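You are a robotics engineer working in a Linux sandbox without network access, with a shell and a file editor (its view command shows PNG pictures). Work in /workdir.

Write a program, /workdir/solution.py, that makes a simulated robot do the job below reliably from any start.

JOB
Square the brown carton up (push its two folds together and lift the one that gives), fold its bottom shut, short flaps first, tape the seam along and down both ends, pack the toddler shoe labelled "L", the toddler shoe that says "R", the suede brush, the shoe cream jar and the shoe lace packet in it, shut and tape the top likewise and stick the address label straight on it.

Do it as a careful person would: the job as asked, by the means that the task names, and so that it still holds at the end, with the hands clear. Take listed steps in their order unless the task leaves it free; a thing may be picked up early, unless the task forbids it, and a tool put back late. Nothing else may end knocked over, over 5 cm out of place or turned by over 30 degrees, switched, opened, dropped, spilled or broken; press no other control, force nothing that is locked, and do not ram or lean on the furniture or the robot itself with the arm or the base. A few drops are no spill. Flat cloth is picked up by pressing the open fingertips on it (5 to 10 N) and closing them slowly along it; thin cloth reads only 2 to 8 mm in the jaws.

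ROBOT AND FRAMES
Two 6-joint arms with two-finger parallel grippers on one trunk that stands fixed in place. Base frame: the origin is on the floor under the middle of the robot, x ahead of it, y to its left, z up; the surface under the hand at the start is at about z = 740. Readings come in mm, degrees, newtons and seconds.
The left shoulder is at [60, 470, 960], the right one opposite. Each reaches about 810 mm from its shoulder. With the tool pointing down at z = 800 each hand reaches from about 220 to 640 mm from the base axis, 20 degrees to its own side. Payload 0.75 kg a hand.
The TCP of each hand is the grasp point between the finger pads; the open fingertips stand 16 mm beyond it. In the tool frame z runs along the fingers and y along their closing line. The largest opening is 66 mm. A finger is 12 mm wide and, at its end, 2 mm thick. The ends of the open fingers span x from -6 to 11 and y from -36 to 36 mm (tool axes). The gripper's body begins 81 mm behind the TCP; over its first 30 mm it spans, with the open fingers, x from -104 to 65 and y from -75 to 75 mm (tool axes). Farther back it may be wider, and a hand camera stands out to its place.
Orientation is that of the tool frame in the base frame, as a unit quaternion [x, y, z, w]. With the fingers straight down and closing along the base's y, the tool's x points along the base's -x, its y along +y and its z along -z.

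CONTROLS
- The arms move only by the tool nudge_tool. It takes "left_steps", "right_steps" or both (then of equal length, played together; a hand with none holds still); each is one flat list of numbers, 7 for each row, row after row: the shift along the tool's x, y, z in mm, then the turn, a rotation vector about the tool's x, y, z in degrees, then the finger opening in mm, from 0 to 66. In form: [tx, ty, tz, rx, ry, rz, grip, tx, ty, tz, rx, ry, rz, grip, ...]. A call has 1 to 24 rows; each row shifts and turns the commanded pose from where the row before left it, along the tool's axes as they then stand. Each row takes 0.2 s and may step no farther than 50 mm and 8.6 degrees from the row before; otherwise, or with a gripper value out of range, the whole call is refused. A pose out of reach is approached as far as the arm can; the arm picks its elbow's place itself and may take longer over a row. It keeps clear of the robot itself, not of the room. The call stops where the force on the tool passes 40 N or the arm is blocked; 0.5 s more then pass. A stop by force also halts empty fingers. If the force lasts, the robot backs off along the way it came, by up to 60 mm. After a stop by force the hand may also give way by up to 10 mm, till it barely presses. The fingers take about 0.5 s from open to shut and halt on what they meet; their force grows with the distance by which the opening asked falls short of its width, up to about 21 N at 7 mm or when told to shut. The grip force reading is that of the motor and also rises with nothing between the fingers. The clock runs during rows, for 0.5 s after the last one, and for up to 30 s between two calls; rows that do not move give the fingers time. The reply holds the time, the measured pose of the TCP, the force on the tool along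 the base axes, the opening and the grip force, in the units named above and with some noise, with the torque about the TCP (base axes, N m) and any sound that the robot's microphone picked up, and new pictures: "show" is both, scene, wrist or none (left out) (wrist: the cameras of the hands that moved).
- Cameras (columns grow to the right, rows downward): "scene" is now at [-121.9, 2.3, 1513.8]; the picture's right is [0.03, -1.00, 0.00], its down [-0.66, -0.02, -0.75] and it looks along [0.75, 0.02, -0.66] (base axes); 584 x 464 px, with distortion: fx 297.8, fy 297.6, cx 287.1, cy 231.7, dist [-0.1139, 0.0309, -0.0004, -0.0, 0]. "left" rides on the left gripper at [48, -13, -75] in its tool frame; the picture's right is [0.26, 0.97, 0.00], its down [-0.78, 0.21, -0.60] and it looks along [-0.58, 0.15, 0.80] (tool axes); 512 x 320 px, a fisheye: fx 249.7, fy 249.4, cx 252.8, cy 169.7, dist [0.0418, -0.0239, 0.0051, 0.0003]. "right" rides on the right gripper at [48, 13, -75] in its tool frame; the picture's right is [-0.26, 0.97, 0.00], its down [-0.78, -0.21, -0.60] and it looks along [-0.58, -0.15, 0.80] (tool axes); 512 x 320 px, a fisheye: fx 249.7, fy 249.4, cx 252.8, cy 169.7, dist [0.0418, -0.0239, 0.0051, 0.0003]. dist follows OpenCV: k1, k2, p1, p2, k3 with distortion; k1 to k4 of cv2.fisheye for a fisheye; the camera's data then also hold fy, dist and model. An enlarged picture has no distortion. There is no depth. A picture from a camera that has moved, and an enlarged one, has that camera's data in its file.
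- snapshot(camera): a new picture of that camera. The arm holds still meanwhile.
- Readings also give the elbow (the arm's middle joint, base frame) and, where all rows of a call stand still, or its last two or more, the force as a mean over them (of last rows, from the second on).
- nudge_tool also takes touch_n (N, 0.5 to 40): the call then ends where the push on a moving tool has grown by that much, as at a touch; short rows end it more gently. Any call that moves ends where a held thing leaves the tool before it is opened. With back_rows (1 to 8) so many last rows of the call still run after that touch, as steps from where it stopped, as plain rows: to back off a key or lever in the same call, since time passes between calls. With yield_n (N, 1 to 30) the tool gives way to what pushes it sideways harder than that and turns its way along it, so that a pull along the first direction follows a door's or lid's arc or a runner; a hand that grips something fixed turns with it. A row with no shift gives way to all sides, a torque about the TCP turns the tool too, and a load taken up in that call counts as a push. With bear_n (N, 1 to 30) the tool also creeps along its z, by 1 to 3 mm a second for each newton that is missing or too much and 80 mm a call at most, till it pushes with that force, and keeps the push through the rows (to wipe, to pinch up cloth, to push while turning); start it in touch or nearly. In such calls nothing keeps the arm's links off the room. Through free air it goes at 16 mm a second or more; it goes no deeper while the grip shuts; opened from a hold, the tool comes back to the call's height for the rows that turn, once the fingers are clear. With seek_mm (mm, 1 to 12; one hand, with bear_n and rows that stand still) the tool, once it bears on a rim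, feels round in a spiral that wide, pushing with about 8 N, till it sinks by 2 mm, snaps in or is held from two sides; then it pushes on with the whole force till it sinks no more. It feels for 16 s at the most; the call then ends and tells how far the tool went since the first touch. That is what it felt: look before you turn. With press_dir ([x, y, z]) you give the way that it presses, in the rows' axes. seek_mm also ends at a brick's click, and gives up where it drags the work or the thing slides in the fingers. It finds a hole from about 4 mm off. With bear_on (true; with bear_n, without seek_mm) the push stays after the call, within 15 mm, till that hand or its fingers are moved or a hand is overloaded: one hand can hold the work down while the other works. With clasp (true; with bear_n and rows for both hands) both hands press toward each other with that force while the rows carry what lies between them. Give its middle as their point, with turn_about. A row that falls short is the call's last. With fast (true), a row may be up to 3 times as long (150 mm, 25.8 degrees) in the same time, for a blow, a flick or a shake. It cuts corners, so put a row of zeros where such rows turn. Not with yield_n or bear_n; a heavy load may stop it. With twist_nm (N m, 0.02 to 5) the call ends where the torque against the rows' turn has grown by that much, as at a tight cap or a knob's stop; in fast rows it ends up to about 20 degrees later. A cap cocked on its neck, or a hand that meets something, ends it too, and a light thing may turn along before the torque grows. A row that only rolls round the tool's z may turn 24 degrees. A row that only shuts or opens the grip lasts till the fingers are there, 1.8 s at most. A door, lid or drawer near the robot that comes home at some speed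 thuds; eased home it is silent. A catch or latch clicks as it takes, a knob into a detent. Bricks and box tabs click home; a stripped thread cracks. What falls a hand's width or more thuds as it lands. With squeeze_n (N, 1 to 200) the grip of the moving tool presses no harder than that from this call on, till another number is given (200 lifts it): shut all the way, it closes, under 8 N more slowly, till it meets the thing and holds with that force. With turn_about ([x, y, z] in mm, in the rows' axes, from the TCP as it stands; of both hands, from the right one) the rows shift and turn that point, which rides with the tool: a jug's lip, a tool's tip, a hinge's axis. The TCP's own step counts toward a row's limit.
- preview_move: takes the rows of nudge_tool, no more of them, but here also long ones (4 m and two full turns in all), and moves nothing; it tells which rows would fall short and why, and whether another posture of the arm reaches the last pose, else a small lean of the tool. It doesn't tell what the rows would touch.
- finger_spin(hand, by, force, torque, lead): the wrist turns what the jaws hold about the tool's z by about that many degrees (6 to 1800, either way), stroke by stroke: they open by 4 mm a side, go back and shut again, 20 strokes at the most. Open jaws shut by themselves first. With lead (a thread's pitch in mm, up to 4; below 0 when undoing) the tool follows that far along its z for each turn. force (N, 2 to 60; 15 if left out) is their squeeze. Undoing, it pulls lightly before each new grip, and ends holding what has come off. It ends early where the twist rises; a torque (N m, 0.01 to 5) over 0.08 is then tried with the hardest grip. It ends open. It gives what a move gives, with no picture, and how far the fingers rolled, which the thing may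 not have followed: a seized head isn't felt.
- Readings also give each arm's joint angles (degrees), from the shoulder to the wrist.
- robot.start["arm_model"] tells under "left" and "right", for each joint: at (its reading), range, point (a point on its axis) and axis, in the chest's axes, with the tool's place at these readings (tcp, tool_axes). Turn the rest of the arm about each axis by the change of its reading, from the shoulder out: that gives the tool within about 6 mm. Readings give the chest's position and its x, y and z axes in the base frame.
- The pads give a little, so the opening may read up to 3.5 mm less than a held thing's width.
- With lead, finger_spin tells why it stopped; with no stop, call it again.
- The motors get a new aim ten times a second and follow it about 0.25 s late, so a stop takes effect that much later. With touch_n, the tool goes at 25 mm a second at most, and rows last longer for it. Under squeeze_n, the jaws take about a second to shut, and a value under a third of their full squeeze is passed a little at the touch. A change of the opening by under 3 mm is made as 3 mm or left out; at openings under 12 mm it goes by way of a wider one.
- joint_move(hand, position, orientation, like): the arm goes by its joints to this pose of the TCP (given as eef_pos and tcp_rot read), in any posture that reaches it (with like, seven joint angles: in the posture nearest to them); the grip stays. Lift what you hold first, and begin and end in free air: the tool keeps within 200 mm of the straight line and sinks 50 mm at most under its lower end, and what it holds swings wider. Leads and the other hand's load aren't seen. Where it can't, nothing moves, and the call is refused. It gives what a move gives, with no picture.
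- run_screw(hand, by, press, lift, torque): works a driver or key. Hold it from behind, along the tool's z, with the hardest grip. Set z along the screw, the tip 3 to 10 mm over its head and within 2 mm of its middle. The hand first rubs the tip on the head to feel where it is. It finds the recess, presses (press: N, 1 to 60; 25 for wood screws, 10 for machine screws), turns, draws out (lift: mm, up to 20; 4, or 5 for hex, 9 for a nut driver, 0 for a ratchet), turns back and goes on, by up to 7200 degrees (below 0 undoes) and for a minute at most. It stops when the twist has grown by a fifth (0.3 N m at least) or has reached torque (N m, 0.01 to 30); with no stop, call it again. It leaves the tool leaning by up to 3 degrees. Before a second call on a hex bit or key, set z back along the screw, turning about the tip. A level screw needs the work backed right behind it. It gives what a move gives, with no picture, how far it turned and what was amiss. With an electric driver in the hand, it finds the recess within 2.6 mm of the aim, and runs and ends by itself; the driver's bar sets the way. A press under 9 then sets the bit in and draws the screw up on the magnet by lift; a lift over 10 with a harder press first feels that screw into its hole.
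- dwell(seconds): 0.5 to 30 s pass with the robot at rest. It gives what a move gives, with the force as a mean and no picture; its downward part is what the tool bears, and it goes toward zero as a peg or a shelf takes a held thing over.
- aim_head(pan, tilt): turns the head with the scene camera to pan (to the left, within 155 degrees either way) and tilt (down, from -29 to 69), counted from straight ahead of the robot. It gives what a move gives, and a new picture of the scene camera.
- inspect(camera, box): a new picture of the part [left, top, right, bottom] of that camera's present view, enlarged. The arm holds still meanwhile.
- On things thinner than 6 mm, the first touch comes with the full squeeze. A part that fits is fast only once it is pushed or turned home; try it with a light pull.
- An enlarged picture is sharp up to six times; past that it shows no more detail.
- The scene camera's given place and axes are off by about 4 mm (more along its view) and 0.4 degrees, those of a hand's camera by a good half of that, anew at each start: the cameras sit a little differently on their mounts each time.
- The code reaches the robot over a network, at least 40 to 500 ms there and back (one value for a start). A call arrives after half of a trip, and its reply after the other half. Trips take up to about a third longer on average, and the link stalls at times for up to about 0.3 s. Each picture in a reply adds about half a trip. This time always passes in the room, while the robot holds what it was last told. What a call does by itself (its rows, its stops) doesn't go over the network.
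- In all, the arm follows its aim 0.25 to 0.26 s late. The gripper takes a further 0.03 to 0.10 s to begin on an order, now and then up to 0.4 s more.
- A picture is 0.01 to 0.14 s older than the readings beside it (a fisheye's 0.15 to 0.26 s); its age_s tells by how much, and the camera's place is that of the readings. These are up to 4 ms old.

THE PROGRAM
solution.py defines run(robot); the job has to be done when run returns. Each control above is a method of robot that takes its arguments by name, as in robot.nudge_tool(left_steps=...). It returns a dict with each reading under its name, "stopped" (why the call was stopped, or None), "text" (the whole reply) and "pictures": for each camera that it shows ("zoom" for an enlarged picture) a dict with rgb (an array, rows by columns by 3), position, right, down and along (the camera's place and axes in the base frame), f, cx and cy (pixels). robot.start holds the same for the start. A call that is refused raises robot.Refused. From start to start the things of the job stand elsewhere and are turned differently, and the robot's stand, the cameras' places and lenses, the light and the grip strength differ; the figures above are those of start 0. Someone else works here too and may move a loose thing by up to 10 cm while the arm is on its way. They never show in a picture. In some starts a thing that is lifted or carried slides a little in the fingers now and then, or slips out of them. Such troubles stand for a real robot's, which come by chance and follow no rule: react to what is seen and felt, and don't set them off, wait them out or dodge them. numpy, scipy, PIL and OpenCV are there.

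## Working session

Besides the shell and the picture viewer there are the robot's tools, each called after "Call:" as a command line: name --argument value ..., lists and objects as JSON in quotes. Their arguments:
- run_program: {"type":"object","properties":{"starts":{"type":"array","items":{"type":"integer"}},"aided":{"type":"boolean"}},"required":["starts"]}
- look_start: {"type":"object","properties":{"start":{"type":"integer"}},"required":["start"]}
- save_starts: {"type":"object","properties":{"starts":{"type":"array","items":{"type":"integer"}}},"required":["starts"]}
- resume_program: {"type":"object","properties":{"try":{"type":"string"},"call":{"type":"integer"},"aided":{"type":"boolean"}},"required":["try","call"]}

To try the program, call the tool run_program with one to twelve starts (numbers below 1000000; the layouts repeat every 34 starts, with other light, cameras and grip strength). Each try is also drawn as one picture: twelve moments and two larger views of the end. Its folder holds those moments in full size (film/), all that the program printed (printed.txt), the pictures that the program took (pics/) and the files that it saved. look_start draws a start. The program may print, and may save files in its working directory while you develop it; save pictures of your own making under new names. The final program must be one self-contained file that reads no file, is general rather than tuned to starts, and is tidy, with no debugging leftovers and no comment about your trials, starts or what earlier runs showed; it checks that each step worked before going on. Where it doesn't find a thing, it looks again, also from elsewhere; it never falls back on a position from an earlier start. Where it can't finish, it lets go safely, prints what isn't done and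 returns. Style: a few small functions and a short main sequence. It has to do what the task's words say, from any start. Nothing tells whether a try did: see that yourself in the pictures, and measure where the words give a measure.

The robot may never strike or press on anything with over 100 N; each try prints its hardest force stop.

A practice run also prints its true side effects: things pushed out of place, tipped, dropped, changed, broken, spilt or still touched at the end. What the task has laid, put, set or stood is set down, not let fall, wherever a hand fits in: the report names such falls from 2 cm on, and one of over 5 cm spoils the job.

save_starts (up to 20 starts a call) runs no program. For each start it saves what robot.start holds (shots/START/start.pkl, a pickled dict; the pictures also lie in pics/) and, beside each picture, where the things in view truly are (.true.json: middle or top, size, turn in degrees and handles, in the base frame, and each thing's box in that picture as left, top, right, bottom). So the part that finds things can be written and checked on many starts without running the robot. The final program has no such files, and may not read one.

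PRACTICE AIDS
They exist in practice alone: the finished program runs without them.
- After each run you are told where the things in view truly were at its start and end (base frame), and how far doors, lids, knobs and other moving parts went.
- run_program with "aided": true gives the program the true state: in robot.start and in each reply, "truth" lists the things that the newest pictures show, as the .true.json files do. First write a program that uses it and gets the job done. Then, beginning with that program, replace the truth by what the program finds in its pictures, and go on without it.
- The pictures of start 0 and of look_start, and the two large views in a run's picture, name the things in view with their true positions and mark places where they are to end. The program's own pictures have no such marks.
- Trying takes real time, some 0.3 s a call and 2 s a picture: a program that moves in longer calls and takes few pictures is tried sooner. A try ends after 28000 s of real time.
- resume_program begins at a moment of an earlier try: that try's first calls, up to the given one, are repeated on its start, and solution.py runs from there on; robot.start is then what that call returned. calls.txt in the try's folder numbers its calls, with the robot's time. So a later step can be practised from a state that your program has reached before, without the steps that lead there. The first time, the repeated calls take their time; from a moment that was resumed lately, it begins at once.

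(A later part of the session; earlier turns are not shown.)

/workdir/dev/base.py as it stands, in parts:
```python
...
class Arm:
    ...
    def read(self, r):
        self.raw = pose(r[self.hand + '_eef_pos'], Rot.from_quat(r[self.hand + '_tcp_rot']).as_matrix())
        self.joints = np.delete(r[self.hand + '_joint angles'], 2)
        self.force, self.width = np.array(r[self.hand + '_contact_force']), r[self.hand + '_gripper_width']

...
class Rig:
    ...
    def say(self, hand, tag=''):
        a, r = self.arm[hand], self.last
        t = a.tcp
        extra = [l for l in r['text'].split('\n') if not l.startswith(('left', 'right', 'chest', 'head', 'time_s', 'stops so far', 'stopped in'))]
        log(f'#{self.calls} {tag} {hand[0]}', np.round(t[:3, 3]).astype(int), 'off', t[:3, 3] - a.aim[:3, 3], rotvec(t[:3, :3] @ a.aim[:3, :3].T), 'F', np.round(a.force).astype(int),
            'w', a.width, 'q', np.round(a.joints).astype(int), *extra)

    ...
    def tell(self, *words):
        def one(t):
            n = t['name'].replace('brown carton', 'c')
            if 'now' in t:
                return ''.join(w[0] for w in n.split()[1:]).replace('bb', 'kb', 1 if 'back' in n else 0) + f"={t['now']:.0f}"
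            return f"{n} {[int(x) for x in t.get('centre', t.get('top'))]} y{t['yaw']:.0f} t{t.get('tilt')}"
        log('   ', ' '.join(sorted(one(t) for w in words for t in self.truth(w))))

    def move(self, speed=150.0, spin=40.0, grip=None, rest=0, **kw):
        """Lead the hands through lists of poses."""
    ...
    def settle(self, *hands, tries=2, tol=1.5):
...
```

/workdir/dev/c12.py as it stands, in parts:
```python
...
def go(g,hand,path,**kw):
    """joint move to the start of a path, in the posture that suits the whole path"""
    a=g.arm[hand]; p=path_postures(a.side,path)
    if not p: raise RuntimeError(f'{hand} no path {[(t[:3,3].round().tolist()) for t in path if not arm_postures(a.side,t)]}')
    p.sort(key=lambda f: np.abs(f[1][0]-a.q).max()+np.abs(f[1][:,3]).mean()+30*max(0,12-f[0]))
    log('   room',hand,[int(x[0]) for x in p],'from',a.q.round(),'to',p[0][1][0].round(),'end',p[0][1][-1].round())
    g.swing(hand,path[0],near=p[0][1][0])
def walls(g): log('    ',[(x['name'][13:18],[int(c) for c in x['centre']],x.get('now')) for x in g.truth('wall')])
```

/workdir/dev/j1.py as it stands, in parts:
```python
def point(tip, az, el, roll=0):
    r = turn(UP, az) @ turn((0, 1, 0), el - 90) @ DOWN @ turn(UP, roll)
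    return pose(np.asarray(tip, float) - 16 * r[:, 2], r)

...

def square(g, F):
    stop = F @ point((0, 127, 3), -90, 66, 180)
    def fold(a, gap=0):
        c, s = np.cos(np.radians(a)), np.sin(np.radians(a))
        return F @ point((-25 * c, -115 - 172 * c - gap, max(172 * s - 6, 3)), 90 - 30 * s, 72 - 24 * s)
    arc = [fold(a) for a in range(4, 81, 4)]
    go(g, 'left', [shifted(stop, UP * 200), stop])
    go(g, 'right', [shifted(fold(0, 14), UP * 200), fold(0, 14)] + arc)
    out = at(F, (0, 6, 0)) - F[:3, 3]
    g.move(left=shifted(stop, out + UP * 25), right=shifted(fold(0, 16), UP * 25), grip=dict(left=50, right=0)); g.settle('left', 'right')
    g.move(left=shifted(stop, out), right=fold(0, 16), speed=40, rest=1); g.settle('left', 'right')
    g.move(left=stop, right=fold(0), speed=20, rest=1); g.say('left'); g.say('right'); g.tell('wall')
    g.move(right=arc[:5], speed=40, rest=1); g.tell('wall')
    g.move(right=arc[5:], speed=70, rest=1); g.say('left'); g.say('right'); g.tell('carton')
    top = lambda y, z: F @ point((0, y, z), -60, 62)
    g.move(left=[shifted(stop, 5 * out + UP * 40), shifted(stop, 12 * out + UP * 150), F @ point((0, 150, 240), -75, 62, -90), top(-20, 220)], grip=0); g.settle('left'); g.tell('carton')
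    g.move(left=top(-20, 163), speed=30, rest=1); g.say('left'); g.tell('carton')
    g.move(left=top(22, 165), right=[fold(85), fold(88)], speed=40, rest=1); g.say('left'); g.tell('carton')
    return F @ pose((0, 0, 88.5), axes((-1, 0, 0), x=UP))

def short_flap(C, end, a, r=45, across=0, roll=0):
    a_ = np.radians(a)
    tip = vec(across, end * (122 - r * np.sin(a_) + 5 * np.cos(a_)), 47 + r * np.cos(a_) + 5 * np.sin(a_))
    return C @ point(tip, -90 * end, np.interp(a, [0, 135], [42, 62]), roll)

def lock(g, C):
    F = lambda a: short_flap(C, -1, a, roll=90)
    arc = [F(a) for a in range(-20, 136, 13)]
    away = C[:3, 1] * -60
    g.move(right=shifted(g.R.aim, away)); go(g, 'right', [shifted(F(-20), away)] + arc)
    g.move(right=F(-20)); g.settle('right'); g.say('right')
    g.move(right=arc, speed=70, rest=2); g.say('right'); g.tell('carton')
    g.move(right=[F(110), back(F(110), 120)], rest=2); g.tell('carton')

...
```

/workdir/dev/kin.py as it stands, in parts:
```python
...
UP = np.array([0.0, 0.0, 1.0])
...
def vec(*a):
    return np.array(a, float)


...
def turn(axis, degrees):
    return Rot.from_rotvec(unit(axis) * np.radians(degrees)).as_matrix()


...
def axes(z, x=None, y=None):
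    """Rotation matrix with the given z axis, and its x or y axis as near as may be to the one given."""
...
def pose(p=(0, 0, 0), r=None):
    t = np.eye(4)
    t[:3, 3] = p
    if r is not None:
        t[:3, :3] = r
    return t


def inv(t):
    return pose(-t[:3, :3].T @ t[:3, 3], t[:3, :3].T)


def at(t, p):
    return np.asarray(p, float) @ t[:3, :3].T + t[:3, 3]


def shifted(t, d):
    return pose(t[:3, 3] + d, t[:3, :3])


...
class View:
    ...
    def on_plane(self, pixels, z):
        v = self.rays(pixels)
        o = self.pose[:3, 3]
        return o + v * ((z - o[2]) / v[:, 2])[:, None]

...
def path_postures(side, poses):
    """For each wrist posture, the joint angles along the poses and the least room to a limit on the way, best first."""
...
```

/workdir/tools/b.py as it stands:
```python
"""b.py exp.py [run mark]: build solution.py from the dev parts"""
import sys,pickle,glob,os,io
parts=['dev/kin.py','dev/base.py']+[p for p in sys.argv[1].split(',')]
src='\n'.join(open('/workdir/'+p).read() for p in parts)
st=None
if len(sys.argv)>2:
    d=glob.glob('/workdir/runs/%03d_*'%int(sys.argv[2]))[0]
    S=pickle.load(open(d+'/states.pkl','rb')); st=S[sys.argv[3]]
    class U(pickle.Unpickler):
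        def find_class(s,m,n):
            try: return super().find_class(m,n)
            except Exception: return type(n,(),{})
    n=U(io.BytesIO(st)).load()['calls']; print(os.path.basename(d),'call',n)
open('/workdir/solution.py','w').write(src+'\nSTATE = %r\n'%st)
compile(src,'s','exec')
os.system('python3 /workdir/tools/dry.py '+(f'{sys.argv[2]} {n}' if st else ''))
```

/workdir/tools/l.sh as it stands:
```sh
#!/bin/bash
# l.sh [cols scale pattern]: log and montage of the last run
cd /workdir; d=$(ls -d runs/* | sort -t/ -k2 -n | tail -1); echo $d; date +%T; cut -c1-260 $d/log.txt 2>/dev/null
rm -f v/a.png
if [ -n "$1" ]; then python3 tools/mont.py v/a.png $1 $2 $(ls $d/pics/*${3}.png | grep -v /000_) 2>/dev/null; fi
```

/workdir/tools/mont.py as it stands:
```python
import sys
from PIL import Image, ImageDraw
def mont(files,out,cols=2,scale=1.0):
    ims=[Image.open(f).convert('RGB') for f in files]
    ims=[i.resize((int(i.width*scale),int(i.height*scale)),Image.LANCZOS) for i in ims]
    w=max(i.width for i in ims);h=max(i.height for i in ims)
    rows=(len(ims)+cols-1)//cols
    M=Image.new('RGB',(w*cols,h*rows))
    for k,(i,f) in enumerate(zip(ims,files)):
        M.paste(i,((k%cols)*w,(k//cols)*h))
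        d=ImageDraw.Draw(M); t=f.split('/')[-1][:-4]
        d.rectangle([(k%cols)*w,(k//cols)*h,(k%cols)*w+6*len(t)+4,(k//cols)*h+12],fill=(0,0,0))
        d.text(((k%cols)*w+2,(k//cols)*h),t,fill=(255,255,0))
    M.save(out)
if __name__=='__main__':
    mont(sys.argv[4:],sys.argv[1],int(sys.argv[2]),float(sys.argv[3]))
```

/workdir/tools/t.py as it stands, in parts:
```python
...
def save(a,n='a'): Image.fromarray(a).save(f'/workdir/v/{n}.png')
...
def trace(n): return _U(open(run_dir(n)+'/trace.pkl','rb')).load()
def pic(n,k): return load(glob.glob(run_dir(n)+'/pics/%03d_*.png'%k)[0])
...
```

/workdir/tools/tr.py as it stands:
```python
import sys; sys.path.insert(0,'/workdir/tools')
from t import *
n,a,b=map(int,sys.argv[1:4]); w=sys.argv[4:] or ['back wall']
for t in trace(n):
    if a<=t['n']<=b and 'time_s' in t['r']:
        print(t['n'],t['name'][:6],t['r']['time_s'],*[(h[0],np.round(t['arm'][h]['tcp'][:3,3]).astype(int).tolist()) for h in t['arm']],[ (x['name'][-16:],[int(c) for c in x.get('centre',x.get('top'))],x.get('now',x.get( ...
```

View /workdir/runs/027_start12/film.png

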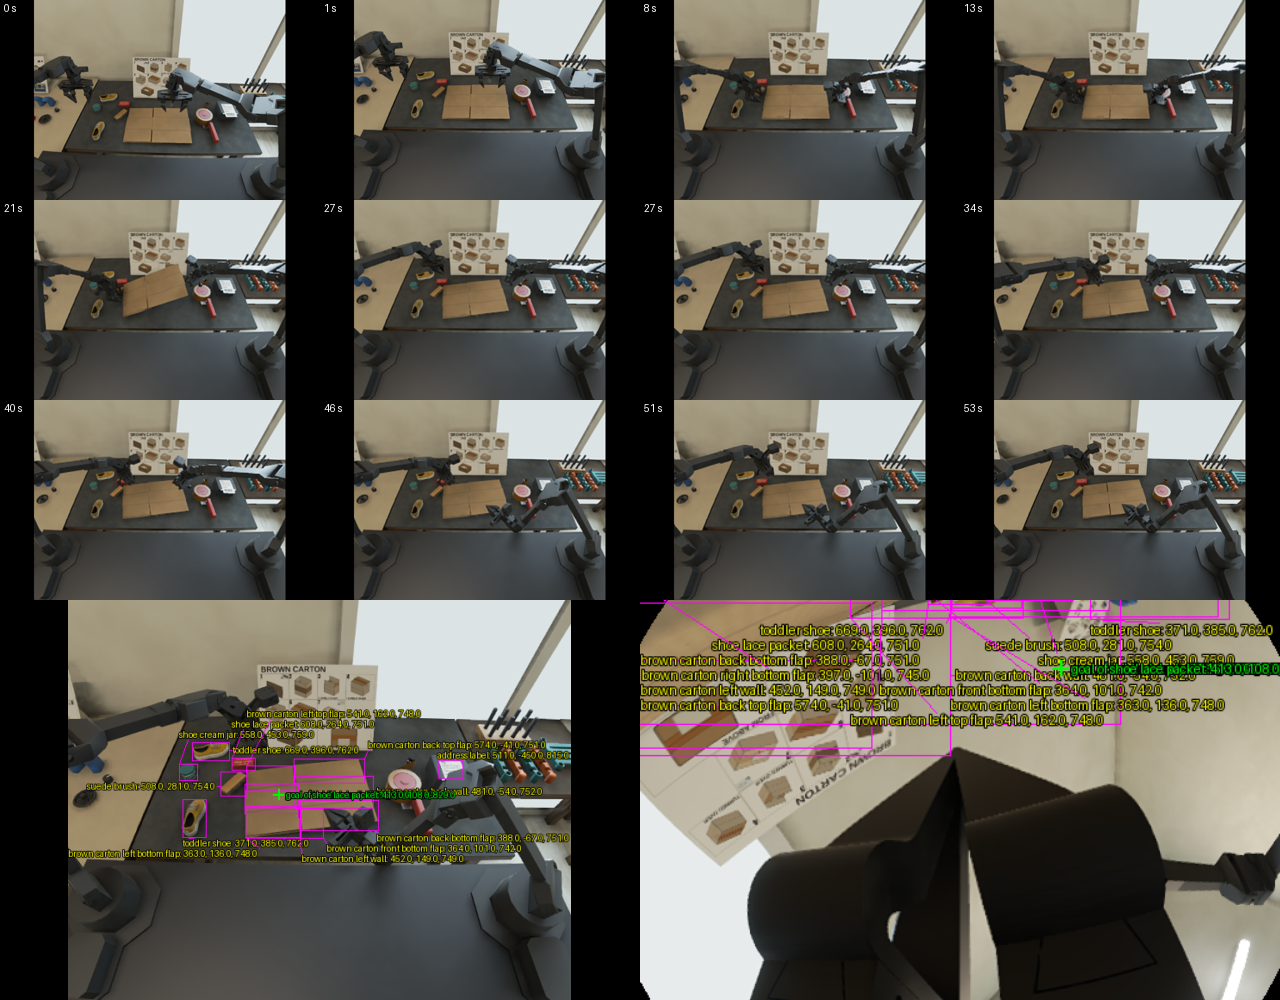

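```bash
cd /workdir; cut -c1-220 runs/013_start12/log.txt; python3 tools/tr.py 27 6 11 'back wall' ; python3 - <<'E'
import sys; sys.path.insert(0,'/workdir/tools')
from t import *
for t in trace(27):
    if t['n']==11: print(t['r']['text'][:900])
v=pic(27,1)
Image.fromarray(v.rgb).resize((1168,928)).save('/workdir/v/a.png')
E
```

```text
#5 STOP stopped in row 9 (right hand): the force on the tool passed its limit at 40 N (the reading l [418 239 758] off [-2.5  2.9  2.3] [ 0.4  0.3 -0.2] F [-2  2  3] w 0.0 q [  21   31  128  109   27 -147]
#5 STOP stopped in row 9 (right hand): the force on the tool passed its limit at 40 N (the reading r [ 412 -211  758] off [-3.4 -3.5  1.5] [-0.8  0.6  0.1] F [2 2 1] w 0.8 q [  25   31  123  107   26 -139]
#5  l [418 239 758] off [0. 0. 0.] [0. 0. 0.] F [-2  2  3] w 0.0 q [  21   31  128  109   27 -147]
#5  r [ 412 -211  758] off [0. 0. 0.] [0. 0. 0.] F [2 2 1] w 0.8 q [  25   31  123  107   26 -139]
#6  l [422 234 758] off [1.5 3.6 3.2] [ 0.2 -0.2  0.4] F [-9  8 11] w 0.0 q [  22   32  127  111   27 -148]
#6  r [ 417 -200  758] off [ 1.1 -2.7  2.4] [-0.2 -0.2 -0.1] F [-6 -7  7] w 0.0 q [  26   32  122  110   25 -140]
    bw=178 c [441, 101, 742] y-90 t0 c inside [397, 101, 828] y-90 tNone fbf=0 ftf=0 kbf=0 lbf=0 ltf=0 lw=2
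== mark folds call 6 t 11.9
#7 10 r [ 420 -198  775] off [ 4.3 -6.5 -1. ] [-0.6 -0.2 -1.1] F [ 5 -4 -7] w 0.0 q [  26   29  122  104   24 -133]
    bw=178 c [442, 102, 746] y-90 t2 c inside [398, 105, 833] y-90 tNone fbf=0 ftf=0 kbf=0 lbf=0 ltf=0 lw=2
#8 25 r [ 422 -194  815] off [  5.9 -15.7  -4.2] [-1.2  0.  -2.1] F [  0 -15  -3] w 0.0 q [  27   23  121   87   22 -113]
    bw=178 c [443, 103, 758] y-89 t8 c inside [399, 114, 844] y-89 tNone fbf=0 ftf=0 kbf=0 lbf=0 ltf=0 lw=2
#10 50 r [ 421 -142  883] off [ 5.8 -8.8  4.8] [-0.1 -1.2 -1.3] F [ 0 -7  0] w 0.0 q [ 34  16 114  58  22 -77]
    bw=130 c [444, 100, 742] y-89 t0 c inside [399, 100, 828] y-89 tNone fbf=0 ftf=0 kbf=0 lbf=0 ltf=0 lw=50 rbf=-0
#11 75 r [420 -67 922] off [ 3.9 -0.6  9.3] [ 0.6 -1.2 -0.6] F [-6 -8  6] w 0.0 q [ 42  19 101  36  25 -48]
    bw=101 c [443, 99, 742] y-90 t0 c inside [398, 98, 828] y-90 tNone fbf=0 ftf=0 kbf=0 lbf=0 ltf=0 lw=79 rbf=-0
#12 90 r [426 -35 926] off [ 10.4 -12.3   7.5] [ 0.  -1.2 -1.2] F [ -8 -20   7] w 0.0 q [ 45  24  93  27  28 -37]
    btf=0 bw=90 c [448, 97, 742] y-89 t0 c inside [403, 97, 829] y-89 tNone fbf=0 kbf=0 lbf=0 ltf=0 lw=90 rbf=-0
== mark sq90 call 14 t 24.7
    bw=151 c [443, 101, 742] y-91 t0 c inside [399, 102, 828] y-91 tNone fbf=1 kbf=0 lbf=0 ltf=0 lw=29 rbf=-0 rw=29
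    bw=153 c [442, 98, 742] y-91 t0 c inside [398, 99, 828] y-91 tNone fbf=1 kbf=0 lbf=0 ltf=0 lw=27 rbf=-0 rw=27
== mark end call 18 t 35.1
6 nudge_ 10.4 ('l', [439, 241, 778]) ('r', [413, -210, 777]) [('carton back wall', [441, -70, 752], 178.0)]
7 nudge_ 12.2 ('l', [440, 240, 759]) ('r', [415, -209, 760]) [('carton back wall', [441, -70, 752], 178.0)]
8 nudge_ 13.4 ('l', [440, 240, 757]) ('r', [415, -209, 757]) [('carton back wall', [441, -70, 752], 178.0)]
9 nudge_ 15.2 ('l', [445, 234, 758]) ('r', [420, -196, 758]) [('carton back wall', [442, -70, 752], 178.0)]
10 nudge_ 18.0 ('l', [445, 235, 758]) ('r', [419, -194, 799]) [('carton back wall', [442, -67, 782], 178.0)]
11 nudge_ 21.3 ('l', [454, 247, 759]) ('r', [475, -161, 898]) [('carton back wall', [487, -35, 852], 178.0)]
time_s: 21.3
left_eef_pos: [451.3, 247.0, 756.8]
left_tcp_rot: [0.706, -0.681, 0.155, 0.114]
left_contact_force: [-2.6, 2.2, 3.1]
left_wrist_torque: [-0.06, -0.37, 0.16]
left_gripper_width: 49.4
left_gripper_force: 0.1
left_joint angles: [21.5, 34.2, 0.0, 106.8, 37.0, 32.5, 83.1]
left_elbow: [263.2, 390.1, 1174.9]
right_eef_pos: [478.8, -164.5, 899.6]
right_tcp_rot: [-0.419, 0.844, 0.159, 0.295]
right_contact_force: [-2.2, -1.6, -2.5]
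right_wrist_torque: [0.05, -0.15, -0.12]
right_gripper_width: 0.0
right_gripper_force: 15.4
right_joint angles: [30.4, 18.9, 0.0, 105.7, 39.9, 23.9, -54.8]
right_elbow: [192.1, -391.9, 1225.0]
right joints allow a turn about the tool's z of: [230.0, -120.0]
chest position: [-0.2, 0.0, 959.9]
chest axes: [[1.0, 0.0, 0.0001], [0.0, 1.0, 0.0], [-0.0001, 0.0, 1.0]]
head pan, tilt: [0.0, 52.0]
stops so far: 1
stopped in row 13 (right hand): the arm was blocked (
```

View /workdir/v/a.png

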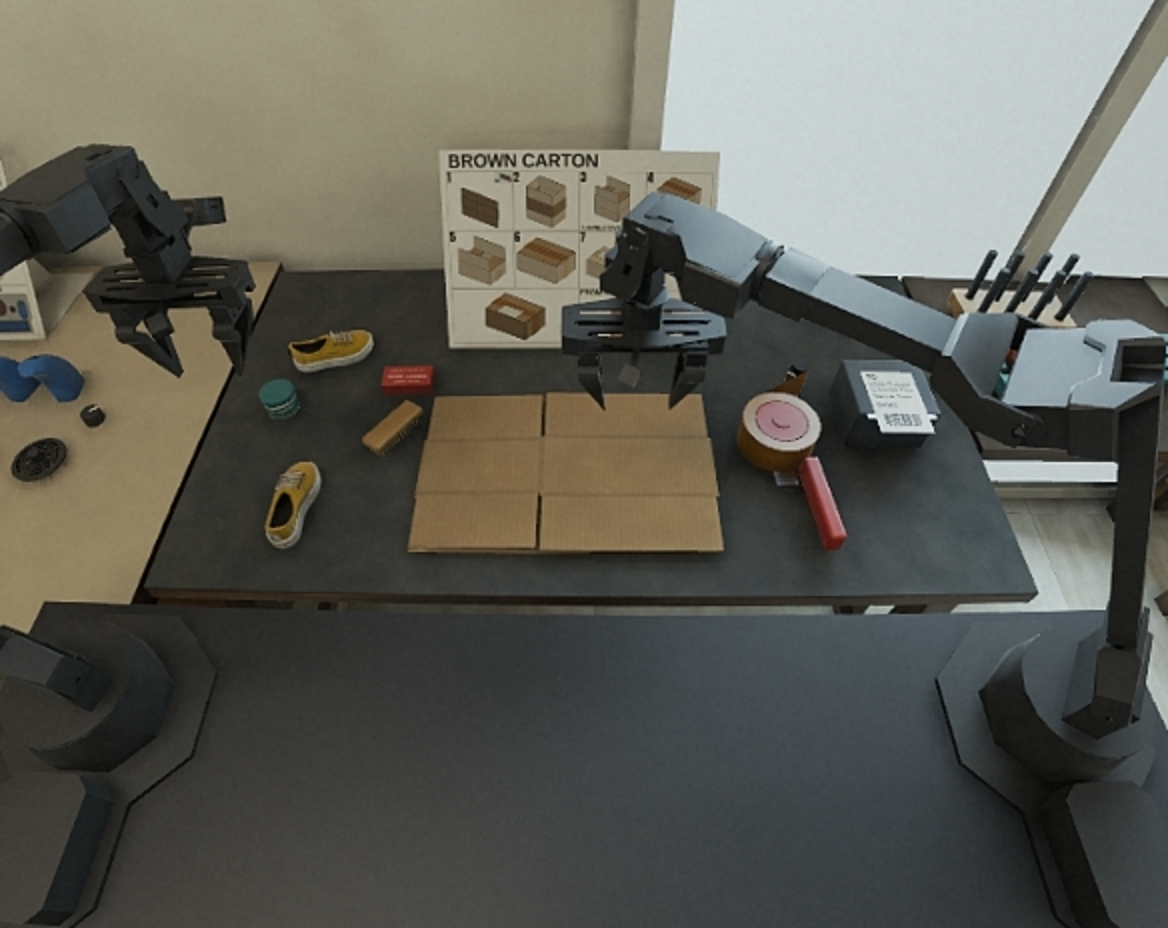

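```bash
cd /workdir; python3 - <<'E'
import sys; sys.path.insert(0,'/workdir/tools')
from t import *
v=pic(27,1); o=v.pose[:3,3]
for z in (790,810,833):
    print(z,v.on_plane(np.array([[215,675],[937,680],[180,615],[975,625],[584,613],[45,602],[1105,612]])/2,z).round().tolist())
print(v.on_plane(np.array([[147,590],[1035,595],[283,270]])/2,740).round().tolist())
E
python3 - <<'E'
s=open('/workdir/dev/j1.py').read()
a=s.index('def square'); b=s.index('def short_flap')
s=s[:a]+'''def square(g, F):
    stop = F @ point((-15, 122, -2), -90, 62, -90)
    def fold(a, gap=0):
        c, s = np.cos(np.radians(a)), np.sin(np.radians(a))
        return F @ point((-15, -116 - 170 * c - gap, max(172 * s - 4, 7)), 90 - 40 * s, 68 - 20 * s, 90 - 40 * s)
    arc = [fold(a) for a in range(4, 81, 4)]
    go(g, 'left', [shifted(stop, UP * 200), stop])
    go(g, 'right', [shifted(fold(0, 14), UP * 200), fold(0, 14)] + arc)
    out = at(F, (0, 8, 0)) - F[:3, 3]
    g.move(left=shifted(stop, out + UP * 25), right=shifted(fold(0, 16), UP * 20), grip=0); g.settle('left', 'right')
    g.move(left=shifted(stop, out), right=fold(0, 16), speed=30, rest=1); g.settle('right'); g.say('left')
    g.move(left=stop, right=fold(0, -2), speed=20, rest=1); g.say('left'); g.say('right'); g.tell('wall')
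    for k in range(4):
        g.move(right=arc[k+1], speed=40, rest=1); g.say('left'); g.say('right'); walls(g)
    g.move(right=arc[5:], speed=70, rest=1); g.say('left'); g.say('right'); g.tell('carton')
    top = lambda y, z: F @ point((0, y, z), -60, 62)
    g.move(left=[shifted(stop, 4 * out + UP * 40), shifted(stop, 9 * out + UP * 150), F @ point((0, 150, 240), -75, 62, -45), top(-20, 220)], grip=0); g.settle('left'); g.tell('carton')
    g.move(left=top(-20, 163), speed=30, rest=1); g.say('left'); g.tell('carton')
    g.move(left=top(22, 165), right=[fold(85), fold(88)], speed=40, rest=1); g.say('left'); g.tell('carton')
    return F @ pose((0, 0, 88.5), axes((-1, 0, 0), x=UP))

'''+s[b:]
s=s.replace('''def short_flap(C, end, a, r=45, across=0, roll=0):''','''def short_flap(C, end, a, r=45, across=0, roll=0, dip=0):''')
s=s.replace('''    return C @ point(tip, -90 * end, np.interp(a, [0, 135], [42, 62]), roll)''','''    return C @ pose(tip, turn((0, 1, 0), dip)) @ point((0, 0, 0), -90 * end, np.interp(a, [0, 135], [42, 62]), roll)''')
s=s.replace("short_flap(C, -1, a, roll=90)","short_flap(C, -1, a, roll=90, dip=20, across=-10)")
open('/workdir/dev/j1.py','w').write(s)
E
V=1 python3 tools/b.py dev/c12.py,dev/j1.py | grep -e room -e dry -e '#2[0-9]'
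```

```text
790 [[127.0, 396.0, 790.0], [121.0, -398.0, 790.0], [198.0, 461.0, 790.0], [185.0, -465.0, 790.0], [208.0, -11.0, 790.0], [210.0, 642.0, 790.0], [196.0, -638.0, 790.0]]
810 [[120.0, 384.0, 810.0], [114.0, -387.0, 810.0], [189.0, 448.0, 810.0], [176.0, -452.0, 810.0], [198.0, -11.0, 810.0], [200.0, 624.0, 810.0], [187.0, -620.0, 810.0]]
833 [[112.0, 372.0, 833.0], [106.0, -374.0, 833.0], [178.0, 433.0, 833.0], [166.0, -437.0, 833.0], [187.0, -11.0, 833.0], [189.0, 603.0, 833.0], [176.0, -599.0, 833.0]]
[[255.0, 551.0, 740.0], [246.0, -595.0, 740.0], [929.0, 552.0, 740.0]]
dry ok
   room left [32, -24] from [ 18.  -9. 105.   0.  85.  18.] to [ 22.  11. 101.  30.  60.   8.] end [ 22.  35. 110.  50.  35. -19.]
   room right [31, -12] from [55. 30. 60.  0. 92. 54.] to [27. 13. 95. 22. 64. 19.] end [ 49.  20. 101.   4.  17.  45.]
   room right [25, -20] from [ 44.  16. 107.  15.  16.  33.] to [ 53.  36. 137.   3. -70.  15.] end [ 65.  45. 101.  47. -46. -15.]
#20  r [343 -54 822] off [-0.   0.1 -0.2] [-0. -0.  0.] F [0 0 0] w 0.0 q [ 58  38 127  12 -61  11] 
#21  r [403  11 823] off [ 1.7  0.2 -0.4] [-0.  -0.1 -0.1] F [0 0 0] w 0.0 q [ 64  45 101  49 -45 -16] 
```

Call:
run_program --starts '[12]' --aided true

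```text
start 12: the program ran to its end; ended at 54 s after 30 calls; force stops 0; side effects: none; picture: runs/028_start12/film.png
truly, at the start (base frame, mm): brown carton middle [441.0, 100.0, 742.0], turned -90.0 degrees; toddler shoe middle [371.0, 385.0, 762.0], turned 0.0 degrees; brown carton inside top [396.0, 100.0, 828.0], turned -90.0 degrees; toddler shoe middle [669.0, 396.0, 762.0], turned -71.0 degrees; suede brush middle [504.0, 267.0, 754.0], turned -34.0 degrees; shoe cream jar middle [558.0, 453.0, 759.0], turned -73.0 degrees; shoe lace packet middle [606.0, 263.0, 751.0], turned -88.0 degrees; address label middle [511.0, -450.0, 815.0], turned -90.0 degrees; brown carton back bottom flap middle [347.0, -70.0, 752.0], turned to 0.0 degrees (shut 90.0, open 0.0); brown carton back wall middle [441.0, -70.0, 752.0], turned to 178.0 degrees (shut 90.0, open 0.0); brown carton front bottom flap middle [347.0, 100.0, 742.0], turned to 0.0 degrees (shut 90.0, open 0.0); brown carton back top flap middle [535.0, -70.0, 752.0], turned to 0.0 degrees (shut 90.0, open 0.0); brown carton left bottom flap middle [351.0, 135.0, 749.0], turned to 0.0 degrees (shut 90.0, open 0.0); brown carton left wall middle [441.0, 135.0, 749.0], turned to 2.0 degrees (shut 90.0, open 0.0); red tape gun middle [455.0, -298.0, 769.0], turned 5.0 degrees; brown carton front top flap middle [535.0, 100.0, 742.0], turned to 0.0 degrees (shut 90.0, open 0.0)
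truly, at the end (base frame, mm): brown carton middle [456.0, 123.0, 742.0], turned -85.0 degrees; toddler shoe middle [371.0, 385.0, 762.0], turned 0.0 degrees; brown carton inside top [411.0, 119.0, 828.0], turned -85.0 degrees; toddler shoe middle [669.0, 396.0, 762.0], turned -71.0 degrees; suede brush middle [506.0, 283.0, 754.0], turned -16.0 degrees; shoe cream jar middle [558.0, 453.0, 759.0], turned -73.0 degrees; shoe lace packet middle [609.0, 282.0, 751.0], turned -98.0 degrees; address label middle [511.0, -450.0, 815.0], turned -90.0 degrees; brown carton back wall middle [459.0, 85.0, 911.0], turned to 103.0 degrees (shut 90.0, open 0.0); brown carton right bottom flap middle [382.0, -3.0, 831.0], turned to 31.2 degrees (shut 90.0, open 0.0); brown carton back bottom flap middle [366.0, 77.0, 915.0], turned to -5.5 degrees (shut 90.0, open 0.0); brown carton back top flap middle [552.0, 93.0, 911.0], turned to 0.0 degrees (shut 90.0, open 0.0); brown carton left wall middle [448.0, 225.0, 827.0], turned to 77.0 degrees (shut 90.0, open 0.0); brown carton right wall middle [467.0, -18.0, 826.0], turned to 77.0 degrees (shut 90.0, open 0.0); brown carton left bottom flap middle [358.0, 218.0, 827.0], turned to 0.0 degrees (shut 90.0, open 0.0); brown carton left top flap middle [537.0, 233.0, 827.0], turned to 0.0 degrees (shut 90.0, open 0.0)
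truly, parts that move: brown carton back bottom flap turns from 90 (shut) to 0 (open) degrees: 0 at the start, -5.5 to 0 on the way, -5.5 at the end; brown carton back wall turns from 90 (shut) to 0 (open) degrees: 178 at the start, 88.2 to 178 on the way, 103 at the end; brown carton front bottom flap turns from 90 (shut) to 0 (open) degrees: 0 at the start, 0 to 2.7 on the way, 1.1 at the end; brown carton back top flap turns from 90 (shut) to 0 (open) degrees: 0 at the start, 0 to 0 on the way, 0 at the end; brown carton left bottom flap turns from 90 (shut) to 0 (open) degrees: 0 at the start, 0 to 0 on the way, 0 at the end; brown carton left wall turns from 90 (shut) to 0 (open) degrees: 2 at the start, 2 to 91.8 on the way, 77 at the end; brown carton front top flap turns from 90 (shut) to 0 (open) degrees: 0 at the start, 0 to 0.2 on the way, 0.2 at the end; brown carton left top flap turns from 90 (shut) to 0 (open) degrees: 0 at the start, 0 to 0 on the way, 0 at the end
```

```bash
cd /workdir; tools/l.sh
```

```text
runs/028_start12
22:14:22
   room left [32, -24] from [ 18.  -9. 105.   0.  85.  18.] to [ 22.  11. 101.  30.  60.   8.] end [ 22.  35. 110.  50.  35. -19.]
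   room right [31, -12] from [55. 30. 60.  0. 92. 54.] to [27. 13. 95. 22. 64. 19.] end [ 49.  20. 101.   4.  17.  45.]
#9  l [426 238 754] off [-0.3  0.4  2.3] [-0.2  0.   0.3] F [-7  5  8] w 0.0 q [ 22  33 112  49  32 -20]
#10  l [429 232 754] off [2.9 2.7 2.2] [-0.1 -0.   0.3] F [-10  10  10] w 0.0 q [ 23  34 111  48  32 -18]
#10  r [ 431 -193  763] off [ 4.5 -3.3  1.3] [-0.5 -0.7 -0.3] F [-8 -9  5] w 0.0 q [ 28  35 103  36  37   2]
    bw=178 lw=2
#11  l [430 232 755] off [4.  2.1 2.4] [-0.1 -0.2  0.3] F [-6  8  7] w 0.0 q [ 23  34 111  48  32 -18]
#11  r [ 425 -194  769] off [-0.4 -3.1 -5.8] [-0.7  0.6 -0.1] F [ 8  0 -5] w 0.0 q [ 27  33 106  41  34  -4]
     [('left ', [442, 138, 750], 2.0), ('back ', [438, -67, 756], 178.0)]
#12  l [430 231 755] off [4.2 1.9 2.4] [-0.1 -0.2  0.3] F [-5  9  7] w 0.0 q [ 23  34 111  48  31 -18]
#12  r [ 425 -194  780] off [ 0.4 -5.1 -5.9] [-1.   0.6  0.3] F [ 8 -1 -5] w 0.0 q [ 27  31 107  42  34  -5]
     [('left ', [442, 138, 752], 2.0), ('back ', [439, -67, 764], 178.0)]
#13  l [430 231 755] off [4.4 1.8 2.4] [-0.1 -0.2  0.3] F [-5  7  7] w 0.0 q [ 23  34 111  48  31 -18]
#13  r [ 426 -194  790] off [ 1.2 -7.2 -7.3] [-0.9  0.3 -0. ] F [ 7 -2 -4] w 0.0 q [ 27  29 109  44  32  -8]
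     [('left ', [442, 138, 754], 2.0), ('back ', [440, -66, 771], 178.0)]
#14  l [431 232 754] off [4.9 2.1 2.4] [-0.1 -0.2  0.3] F [-5  8  8] w 0.0 q [ 23  34 111  48  31 -18]
#14  r [ 426 -193  802] off [ 2.3 -9.6 -7.3] [-1.   0.4 -0.3] F [ 8 -3 -4] w 0.0 q [ 27  27 110  46  32  -8]
     [('left ', [443, 138, 756], 2.0), ('back ', [441, -66, 778], 178.0)]
#15  l [433 234 754] off [6.5 4.  1.9] [-0.3  0.2  1.4] F [-6 13  8] w 0.0 q [ 22  34 111  48  32 -18]
#15  r [428 -62 926] off [ 8.4 -8.5  8.2] [ 0.3 -0.8 -1.3] F [ -9 -21  13] w 0.0 q [ 46  19 101   6  18  44]
    btf=0 bw=101 c [446, 100, 742] y-90 t0 c inside [402, 100, 829] y-90 tNone fbf=0 ftf=0 kbf=0 lbf=0 ltf=0 lw=79
    btf=0 bw=99 c [446, 101, 742] y-90 t0 c inside [401, 101, 828] y-90 tNone fbf=0 ftf=0 kbf=0 lbf=0 ltf=0 lw=81
#19  l [439  85 932] off [ 1.6 -1.3 14.6] [-0.9 -0.8  0. ] F [-3  5 19] w 0.0 q [ 44  21  91  10  38 -22]
    btf=0 bw=100 c [448, 103, 742] y-91 t0 c inside [403, 104, 828] y-91 tNone fbf=0 ftf=0 kbf=0 lbf=0 ltf=0 lw=80
#20  l [438 124 935] off [ 1.  -4.8 15.8] [-1.7 -1.5 -0.2] F [ 4 -6 12] w 0.0 q [ 40  16  99  14  35 -30]
    btf=0 bw=89 c [448, 103, 742] y-91 t0 c inside [403, 104, 828] y-91 tNone fbf=1 ftf=0 kbf=0 lbf=0 ltf=0 lw=91
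== mark held call 20 t 37.0
   room right [25, -20] from [ 44.  16. 107.  15.  16.  33.] to [ 53.  36. 137.   3. -70.  15.] end [ 65.  45. 101.  47. -46. -15.]
#25  r [342 -54 814] off [-0.9 -0.1 -7.9] [-1.1  0.5  0.1] F [-2 -1 -4] w 0.0 q [ 58  39 126  12 -60  11]
#26  r [395  10 813] off [-6.7 -0.7 -9.8] [-1.1  1.   0.2] F [ -9 -10   4] w 0.0 q [ 64  45 102  50 -45 -16]
    btf=0 bw=89 c [465, 115, 744] y-84 t2 c inside [418, 110, 829] y-84 tNone fbf=2 ftf=0 kbf=0 lbf=0 ltf=0 lw=91
    btf=0 bw=90 c [466, 115, 744] y-84 t3 c inside [417, 110, 829] y-84 tNone fbf=3 ftf=0 kbf=0 lbf=0 ltf=0 lw=90
    btf=0 bw=103 c [456, 123, 742] y-85 t0 c inside [411, 119, 828] y-85 tNone fbf=1 ftf=0 kbf=-6 lbf=0 ltf=0 lw=77
== mark end call 30 t 53.5
```

```bash
cd /workdir; cat > tools/col.py <<'E'
"""gripper point cloud against boxes"""
import sys; sys.path.insert(0,'/workdir/tools')
from t import *
def _box(x,y,z,step=6):
    g=[np.linspace(a,b,max(2,int((b-a)/step)+1)) for a,b in (x,y,z)]
    P=np.stack(np.meshgrid(*g,indexing='ij'),-1).reshape(-1,3)
    m=np.zeros(len(P),bool)
    for i,(a,b) in enumerate((x,y,z)): m|=(P[:,i]==a)|(P[:,i]==b)
    return P[m]
_C={}
def gripper(w):
    w=round(w)
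    if w in _C: return _C[w]
    f=[]
    for z in np.arange(4,-82,-4.):
        s=min((16-z)/81,1)
        for sy in (1,-1):
            for x in np.linspace(-1,1,5)*(6+16*s):
                for y in (w/2+7*s*0,w/2+2+26*s): f.append((x,sy*y,z))
    _C[w]=dict(finger=np.array(f),rail=_box((-22,22),(-75,75),(-108,-81)),cam=_box((20,65),(-26,26),(-100,-70)),d405=_box((-105,-20),(-23,23),(-150,-98)),motor=_box((-28,28),(-32,32),(-225,-108),10))
    return _C[w]
def slab(T,lo,hi): 
    lo,hi=np.minimum(lo,hi),np.maximum(lo,hi); return (T@pose((lo+hi)/2),(hi-lo)/2)
def carton(C,up=None,down=None):
    """boxes of a square carton; up/down: dict of flap angles by '+x','-x','+y','-y'"""
    B={}
    for n,az,d,half,ln,hz in (('+x',0,85,117.5,86.4,50.5),('+y',90,120,82,82.5,47),('-x',180,85,117.5,86.4,50.5),('-y',270,120,82,82.5,47)):
        W=C@pose(r=turn(UP,az))@pose((d,0,0))
        B['wall'+n]=slab(W,vec(0,-half-2.5,-50.5),vec(3.5,half+2.5,50.5))
        for s,A,tag in ((1,up,'up'),(-1,down,'dn')):
            a=(A or {}).get(n,0)
            if a is None: continue
            B[tag+n]=slab(W@pose((0,0,s*hz),turn((0,1,0),-s*a)),vec(0,-half,0),vec(3.5,half,s*ln))
    return B
def room(): return dict(table=slab(pose(),vec(245,-600,700),vec(930,560,740)),stand=slab(pose(),vec(-300,-620,700),vec(195,620,833)))
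def dist(P,box):
    q=np.abs(at(inv(box[0]),P))-box[1]
    return float((np.linalg.norm(np.maximum(q,0),axis=1)+np.minimum(q.max(1),0)).min())
def near(T,w,B,lim=15):
    out=[]
    for n,P in gripper(w).items():
        P=at(T,P)
        for b,box in B.items():
            d=dist(P,box)
            if d<lim: out.append((round(d),n,b))
    return sorted(out)
def point(tip, az, el, roll=0):
    r = turn(UP, az) @ turn((0, 1, 0), el - 90) @ axes(-UP, x=(-1, 0, 0)) @ turn(UP, roll)
    return pose(np.asarray(tip, float) - 16 * r[:, 2], r)
E
cat > /tmp/a.py <<'E'
import sys; sys.path.insert(0,'/workdir/tools')
from col import *
def short_flap(C, end, a, r=38, across=0, roll=0, dip=0):
    a_ = np.radians(a)
    tip = vec(across, end * (120 - r * np.sin(a_) + 8 * np.cos(a_)), 47 + r * np.cos(a_) + 8 * np.sin(a_))
    return C @ pose(tip, turn((0, 1, 0), dip)) @ point((0, 0, 0), -90 * end, np.interp(a, [0, 135], [45, 60]), roll)
for x,y,yaw in ((441,100,0),(290,147,11),(334,26,-3),(491,150,0),(395,34,-15),(412,116,24)):
  C=pose((x,y,740),turn(UP,yaw))@pose((0,0,88.5),axes((-1,0,0),x=UP))
  for roll in (0,180):
    P=[short_flap(C,-1,a,across=-25,roll=roll,dip=28) for a in range(-20,136,15)]
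    p=path_postures(-1,P)
    print(x,y,roll,[(int(r),t[0].round().tolist(),t[-1].round().tolist()) for r,t in p][:1])
    if x in(441,290):
      for a in (0,90,135): print('   ',a,near(short_flap(C,-1,a,across=-25,roll=roll,dip=28),0,{**carton(C,{'-y':a}),**room()},20))
E
python3 /tmp/a.py
```

```text
441 100 0 [(26, [59.0, 38.0, 124.0, 12.0, -53.0, -73.0], [63.0, 43.0, 102.0, 47.0, -38.0, -102.0])]
    0 [(7, 'finger', 'up-y'), (18, 'motor', 'stand')]
    90 [(2, 'rail', 'up+x'), (6, 'finger', 'up-y'), (18, 'finger', 'wall-y')]
    135 [(-1, 'finger', 'up-y'), (-1, 'finger', 'wall-y'), (-1, 'rail', 'up+x'), (18, 'rail', 'wall-y')]
441 100 180 [(26, [59.0, 38.0, 124.0, 12.0, -53.0, 107.0], [63.0, 43.0, 102.0, 47.0, -38.0, 78.0])]
    0 [(7, 'finger', 'up-y'), (18, 'motor', 'stand')]
    90 [(2, 'rail', 'up+x'), (6, 'finger', 'up-y'), (18, 'finger', 'wall-y')]
    135 [(-1, 'finger', 'up-y'), (-1, 'finger', 'wall-y'), (-1, 'rail', 'up+x'), (18, 'rail', 'wall-y')]
290 147 0 [(29, [75.0, 36.0, 130.0, 18.0, -57.0, -74.0], [79.0, 41.0, 108.0, 49.0, -42.0, -100.0])]
    0 [(-57, 'rail', 'stand'), (-23, 'finger', 'stand'), (-22, 'motor', 'stand'), (-16, 'cam', 'stand'), (-5, 'd405', 'stand'), (7, 'finger', 'up-y')]
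    90 [(-51, 'rail', 'stand'), (-17, 'finger', 'stand'), (-15, 'motor', 'stand'), (-12, 'cam', 'stand'), (-1, 'd405', 'stand'), (2, 'rail', 'up+x'), (6, 'finger', 'up-y'), (18, 'finger', 'wall-y')]
    135 [(-40, 'rail', 'stand'), (-7, 'motor', 'stand'), (-3, 'finger', 'stand'), (-1, 'finger', 'up-y'), (-1, 'finger', 'wall-y'), (-1, 'rail', 'up+x'), (1, 'd405', 'stand'), (10, 'cam', 'stand'), (18, 'rail', 'wall-y')]
290 147 180 [(29, [75.0, 36.0, 130.0, 18.0, -57.0, 106.0], [79.0, 41.0, 108.0, 49.0, -42.0, 80.0])]
    0 [(-57, 'rail', 'stand'), (-23, 'finger', 'stand'), (-22, 'motor', 'stand'), (-17, 'cam', 'stand'), (-16, 'd405', 'stand'), (7, 'finger', 'up-y')]
    90 [(-51, 'rail', 'stand'), (-17, 'finger', 'stand'), (-15, 'motor', 'stand'), (-14, 'cam', 'stand'), (-9, 'd405', 'stand'), (2, 'rail', 'up+x'), (6, 'finger', 'up-y'), (18, 'finger', 'wall-y')]
    135 [(-40, 'rail', 'stand'), (-7, 'cam', 'stand'), (-7, 'motor', 'stand'), (-3, 'finger', 'stand'), (-1, 'finger', 'up-y'), (-1, 'finger', 'wall-y'), (-1, 'rail', 'up+x'), (0, 'd405', 'stand'), (18, 'rail', 'wall-y')]
334 26 0 [(32, [78.0, 34.0, 146.0, 33.0, -70.0, -70.0], [77.0, 34.0, 126.0, 55.0, -54.0, -92.0])]
334 26 180 [(32, [78.0, 34.0, 146.0, 33.0, -70.0, 110.0], [77.0, 34.0, 126.0, 55.0, -54.0, 88.0])]
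491 150 0 [(18, [57.0, 43.0, 108.0, 11.0, -42.0, -75.0], [61.0, 51.0, 83.0, 56.0, -30.0, -115.0])]
491 150 180 [(18, [57.0, 43.0, 108.0, 11.0, -42.0, 105.0], [61.0, 51.0, 83.0, 56.0, -30.0, 65.0])]
395 34 0 [(30, [79.0, 35.0, 133.0, -131.0, 63.0, 102.0], [75.0, 39.0, 113.0, -109.0, 53.0, 76.0])]
395 34 180 [(30, [79.0, 35.0, 133.0, -131.0, 63.0, -78.0], [75.0, 39.0, 113.0, -109.0, 53.0, -104.0])]
412 116 0 [(27, [40.0, 40.0, 116.0, -40.0, -52.0, -54.0], [52.0, 43.0, 103.0, -10.0, -32.0, -69.0])]
412 116 180 [(27, [40.0, 40.0, 116.0, -40.0, -52.0, 126.0], [52.0, 43.0, 103.0, -10.0, -32.0, 111.0])]
```

```bash
cd /workdir; cat > /tmp/a.py <<'E'
import sys; sys.path.insert(0,'/workdir/tools')
from col import *
def short_flap(C, end, a, r=42, across=0, roll=0, dip=0, e0=55, e1=72):
    a_ = np.radians(a)
    tip = vec(across, end * (120 - r * np.sin(a_) + 8 * np.cos(a_)), 47 + r * np.cos(a_) + 8 * np.sin(a_))
    return C @ pose(tip, turn((0, 1, 0), -dip)) @ point((0, 0, 0), -90 * end, np.interp(a, [0, 135], [e0, e1]), roll)
for z in (876,794):
 for x,y,yaw in ((390,10,60),(390,10,45),(370,10,60),(390,-20,60)):
  C=pose((x,y,z),turn(UP,yaw))
  for end,dip,across,roll,e0,e1 in ((-1,25,30,90,70,80),(-1,20,20,90,75,85),(-1,20,20,-90,75,85),(1,0,-10,180,55,70),(1,10,0,90,55,70)):
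    S=lambda a: short_flap(C,end,a,across=across,roll=roll,dip=dip,e0=e0,e1=e1)
    p=path_postures(-1,[S(a) for a in range(-15,136,15)])
    print(z,x,y,yaw,(end,dip,roll),[(int(r),t[0].round().tolist(),t[-1].round().tolist()) for r,t in p][:1])
    if (z,x,y,yaw)==(876,390,10,60):
      for a in (0,90,135): print('   ',a,near(S(a),0,{**carton(C,{'-y' if end<0 else '+y':a}),**room()},12))
E
python3 /tmp/a.py
```

```text
876 390 10 60 (-1, 25, 90) []
    0 [(3, 'finger', 'up-y')]
    90 [(6, 'cam', 'up-x'), (10, 'finger', 'up-y')]
    135 [(3, 'finger', 'up-y'), (6, 'cam', 'up-x'), (12, 'finger', 'wall-y')]
876 390 10 60 (-1, 20, 90) []
    0 [(0, 'finger', 'up-y')]
    90 [(6, 'cam', 'up-x'), (12, 'finger', 'up-y')]
    135 [(4, 'cam', 'up-x'), (5, 'finger', 'up-y')]
876 390 10 60 (-1, 20, -90) []
    0 [(0, 'finger', 'up-y')]
    90 [(-1, 'd405', 'up-x'), (12, 'finger', 'up-y')]
    135 [(-1, 'd405', 'up-x'), (5, 'finger', 'up-y')]
876 390 10 60 (1, 0, 180) []
    0 [(5, 'finger', 'up+y')]
    90 [(6, 'rail', 'up-x'), (12, 'finger', 'up+y')]
    135 [(0, 'rail', 'up-x'), (2, 'finger', 'up+y'), (10, 'finger', 'wall+y')]
876 390 10 60 (1, 10, 90) []
    0 [(7, 'finger', 'up+y')]
    90 [(11, 'd405', 'up-x'), (11, 'finger', 'up+y')]
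    135 [(-2, 'd405', 'up-x'), (3, 'finger', 'up+y'), (7, 'finger', 'wall+y')]
876 390 10 45 (-1, 25, 90) [(33, [33.0, 37.0, 56.0, 27.0, 68.0, -22.0], [43.0, 36.0, 69.0, 14.0, 51.0, -10.0])]
876 390 10 45 (-1, 20, 90) [(32, [35.0, 37.0, 54.0, 19.0, 73.0, -15.0], [45.0, 36.0, 66.0, 6.0, 58.0, -3.0])]
876 390 10 45 (-1, 20, -90) [(0, [35.0, 37.0, 54.0, -161.0, -73.0, -15.0], [45.0, 36.0, 66.0, -174.0, -58.0, -3.0])]
876 390 10 45 (1, 0, 180) []
876 390 10 45 (1, 10, 90) []
876 370 10 60 (-1, 25, 90) [(13, [35.0, 51.0, 30.0, 29.0, 85.0, -29.0], [44.0, 40.0, 62.0, 19.0, 59.0, -26.0])]
876 370 10 60 (-1, 20, 90) [(11, [37.0, 51.0, 29.0, 22.0, 88.0, -24.0], [46.0, 40.0, 60.0, 11.0, 62.0, -19.0])]
876 370 10 60 (-1, 20, -90) [(11, [37.0, 51.0, 29.0, 22.0, 88.0, 156.0], [46.0, 40.0, 60.0, 11.0, 62.0, 161.0])]
876 370 10 60 (1, 0, 180) []
876 370 10 60 (1, 10, 90) []
876 390 -20 60 (-1, 25, 90) [(12, [31.0, 52.0, 29.0, 29.0, 87.0, -32.0], [40.0, 39.0, 64.0, 21.0, 59.0, -30.0])]
876 390 -20 60 (-1, 20, 90) [(13, [33.0, 50.0, 30.0, 22.0, 89.0, -28.0], [42.0, 38.0, 63.0, 12.0, 62.0, -23.0])]
876 390 -20 60 (-1, 20, -90) [(13, [33.0, 50.0, 30.0, 22.0, 89.0, 152.0], [42.0, 38.0, 63.0, 12.0, 62.0, 157.0])]
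876 390 -20 60 (1, 0, 180) []
876 390 -20 60 (1, 10, 90) [(12, [81.0, 48.0, 39.0, -36.0, 97.0, -159.0], [71.0, 39.0, 62.0, -22.0, 74.0, -162.0])]
794 390 10 60 (-1, 25, 90) [(12, [34.0, 57.0, 34.0, 30.0, 77.0, -35.0], [42.0, 49.0, 61.0, 22.0, 51.0, -31.0])]
794 390 10 60 (-1, 20, 90) [(14, [36.0, 56.0, 35.0, 22.0, 78.0, -30.0], [44.0, 48.0, 60.0, 13.0, 54.0, -23.0])]
794 390 10 60 (-1, 20, -90) [(14, [36.0, 56.0, 35.0, 22.0, 78.0, 150.0], [44.0, 48.0, 60.0, 13.0, 54.0, 157.0])]
794 390 10 60 (1, 0, 180) []
794 390 10 60 (1, 10, 90) [(9, [82.0, 61.0, 29.0, -36.0, 94.0, -157.0], [72.0, 51.0, 56.0, -23.0, 69.0, -159.0])]
794 390 10 45 (-1, 25, 90) [(28, [33.0, 40.0, 66.0, 30.0, 57.0, -29.0], [43.0, 42.0, 75.0, 17.0, 40.0, -15.0])]
794 390 10 45 (-1, 20, 90) [(27, [35.0, 40.0, 65.0, 21.0, 60.0, -20.0], [45.0, 42.0, 72.0, 7.0, 46.0, -4.0])]
794 390 10 45 (-1, 20, -90) [(1, [35.0, 40.0, 65.0, -159.0, -60.0, -20.0], [45.0, 42.0, 72.0, -173.0, -46.0, -4.0])]
794 390 10 45 (1, 0, 180) []
794 390 10 45 (1, 10, 90) []
794 370 10 60 (-1, 25, 90) [(18, [35.0, 51.0, 46.0, 30.0, 71.0, -37.0], [44.0, 46.0, 67.0, 23.0, 48.0, -31.0])]
794 370 10 60 (-1, 20, 90) [(20, [37.0, 50.0, 47.0, 23.0, 72.0, -31.0], [46.0, 45.0, 67.0, 13.0, 51.0, -22.0])]
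794 370 10 60 (-1, 20, -90) [(16, [37.0, 50.0, 47.0, 23.0, 72.0, 149.0], [46.0, 45.0, 67.0, 13.0, 51.0, 158.0])]
794 370 10 60 (1, 0, 180) []
794 370 10 60 (1, 10, 90) [(10, [83.0, 59.0, 32.0, -36.0, 94.0, -154.0], [74.0, 49.0, 59.0, -23.0, 69.0, -157.0])]
794 390 -20 60 (-1, 25, 90) [(18, [31.0, 51.0, 46.0, 31.0, 73.0, -40.0], [40.0, 45.0, 69.0, 24.0, 48.0, -36.0])]
794 390 -20 60 (-1, 20, 90) [(20, [33.0, 49.0, 47.0, 23.0, 74.0, -34.0], [42.0, 44.0, 69.0, 14.0, 51.0, -26.0])]
794 390 -20 60 (-1, 20, -90) [(20, [33.0, 49.0, 47.0, 23.0, 74.0, 146.0], [42.0, 44.0, 69.0, 14.0, 51.0, 154.0])]
794 390 -20 60 (1, 0, 180) [(14, [80.0, 56.0, 39.0, -33.0, 98.0, -71.0], [70.0, 49.0, 58.0, -20.0, 77.0, -75.0])]
794 390 -20 60 (1, 10, 90) [(19, [81.0, 49.0, 51.0, 144.0, -85.0, 29.0], [71.0, 44.0, 69.0, 156.0, -63.0, 23.0])]
```

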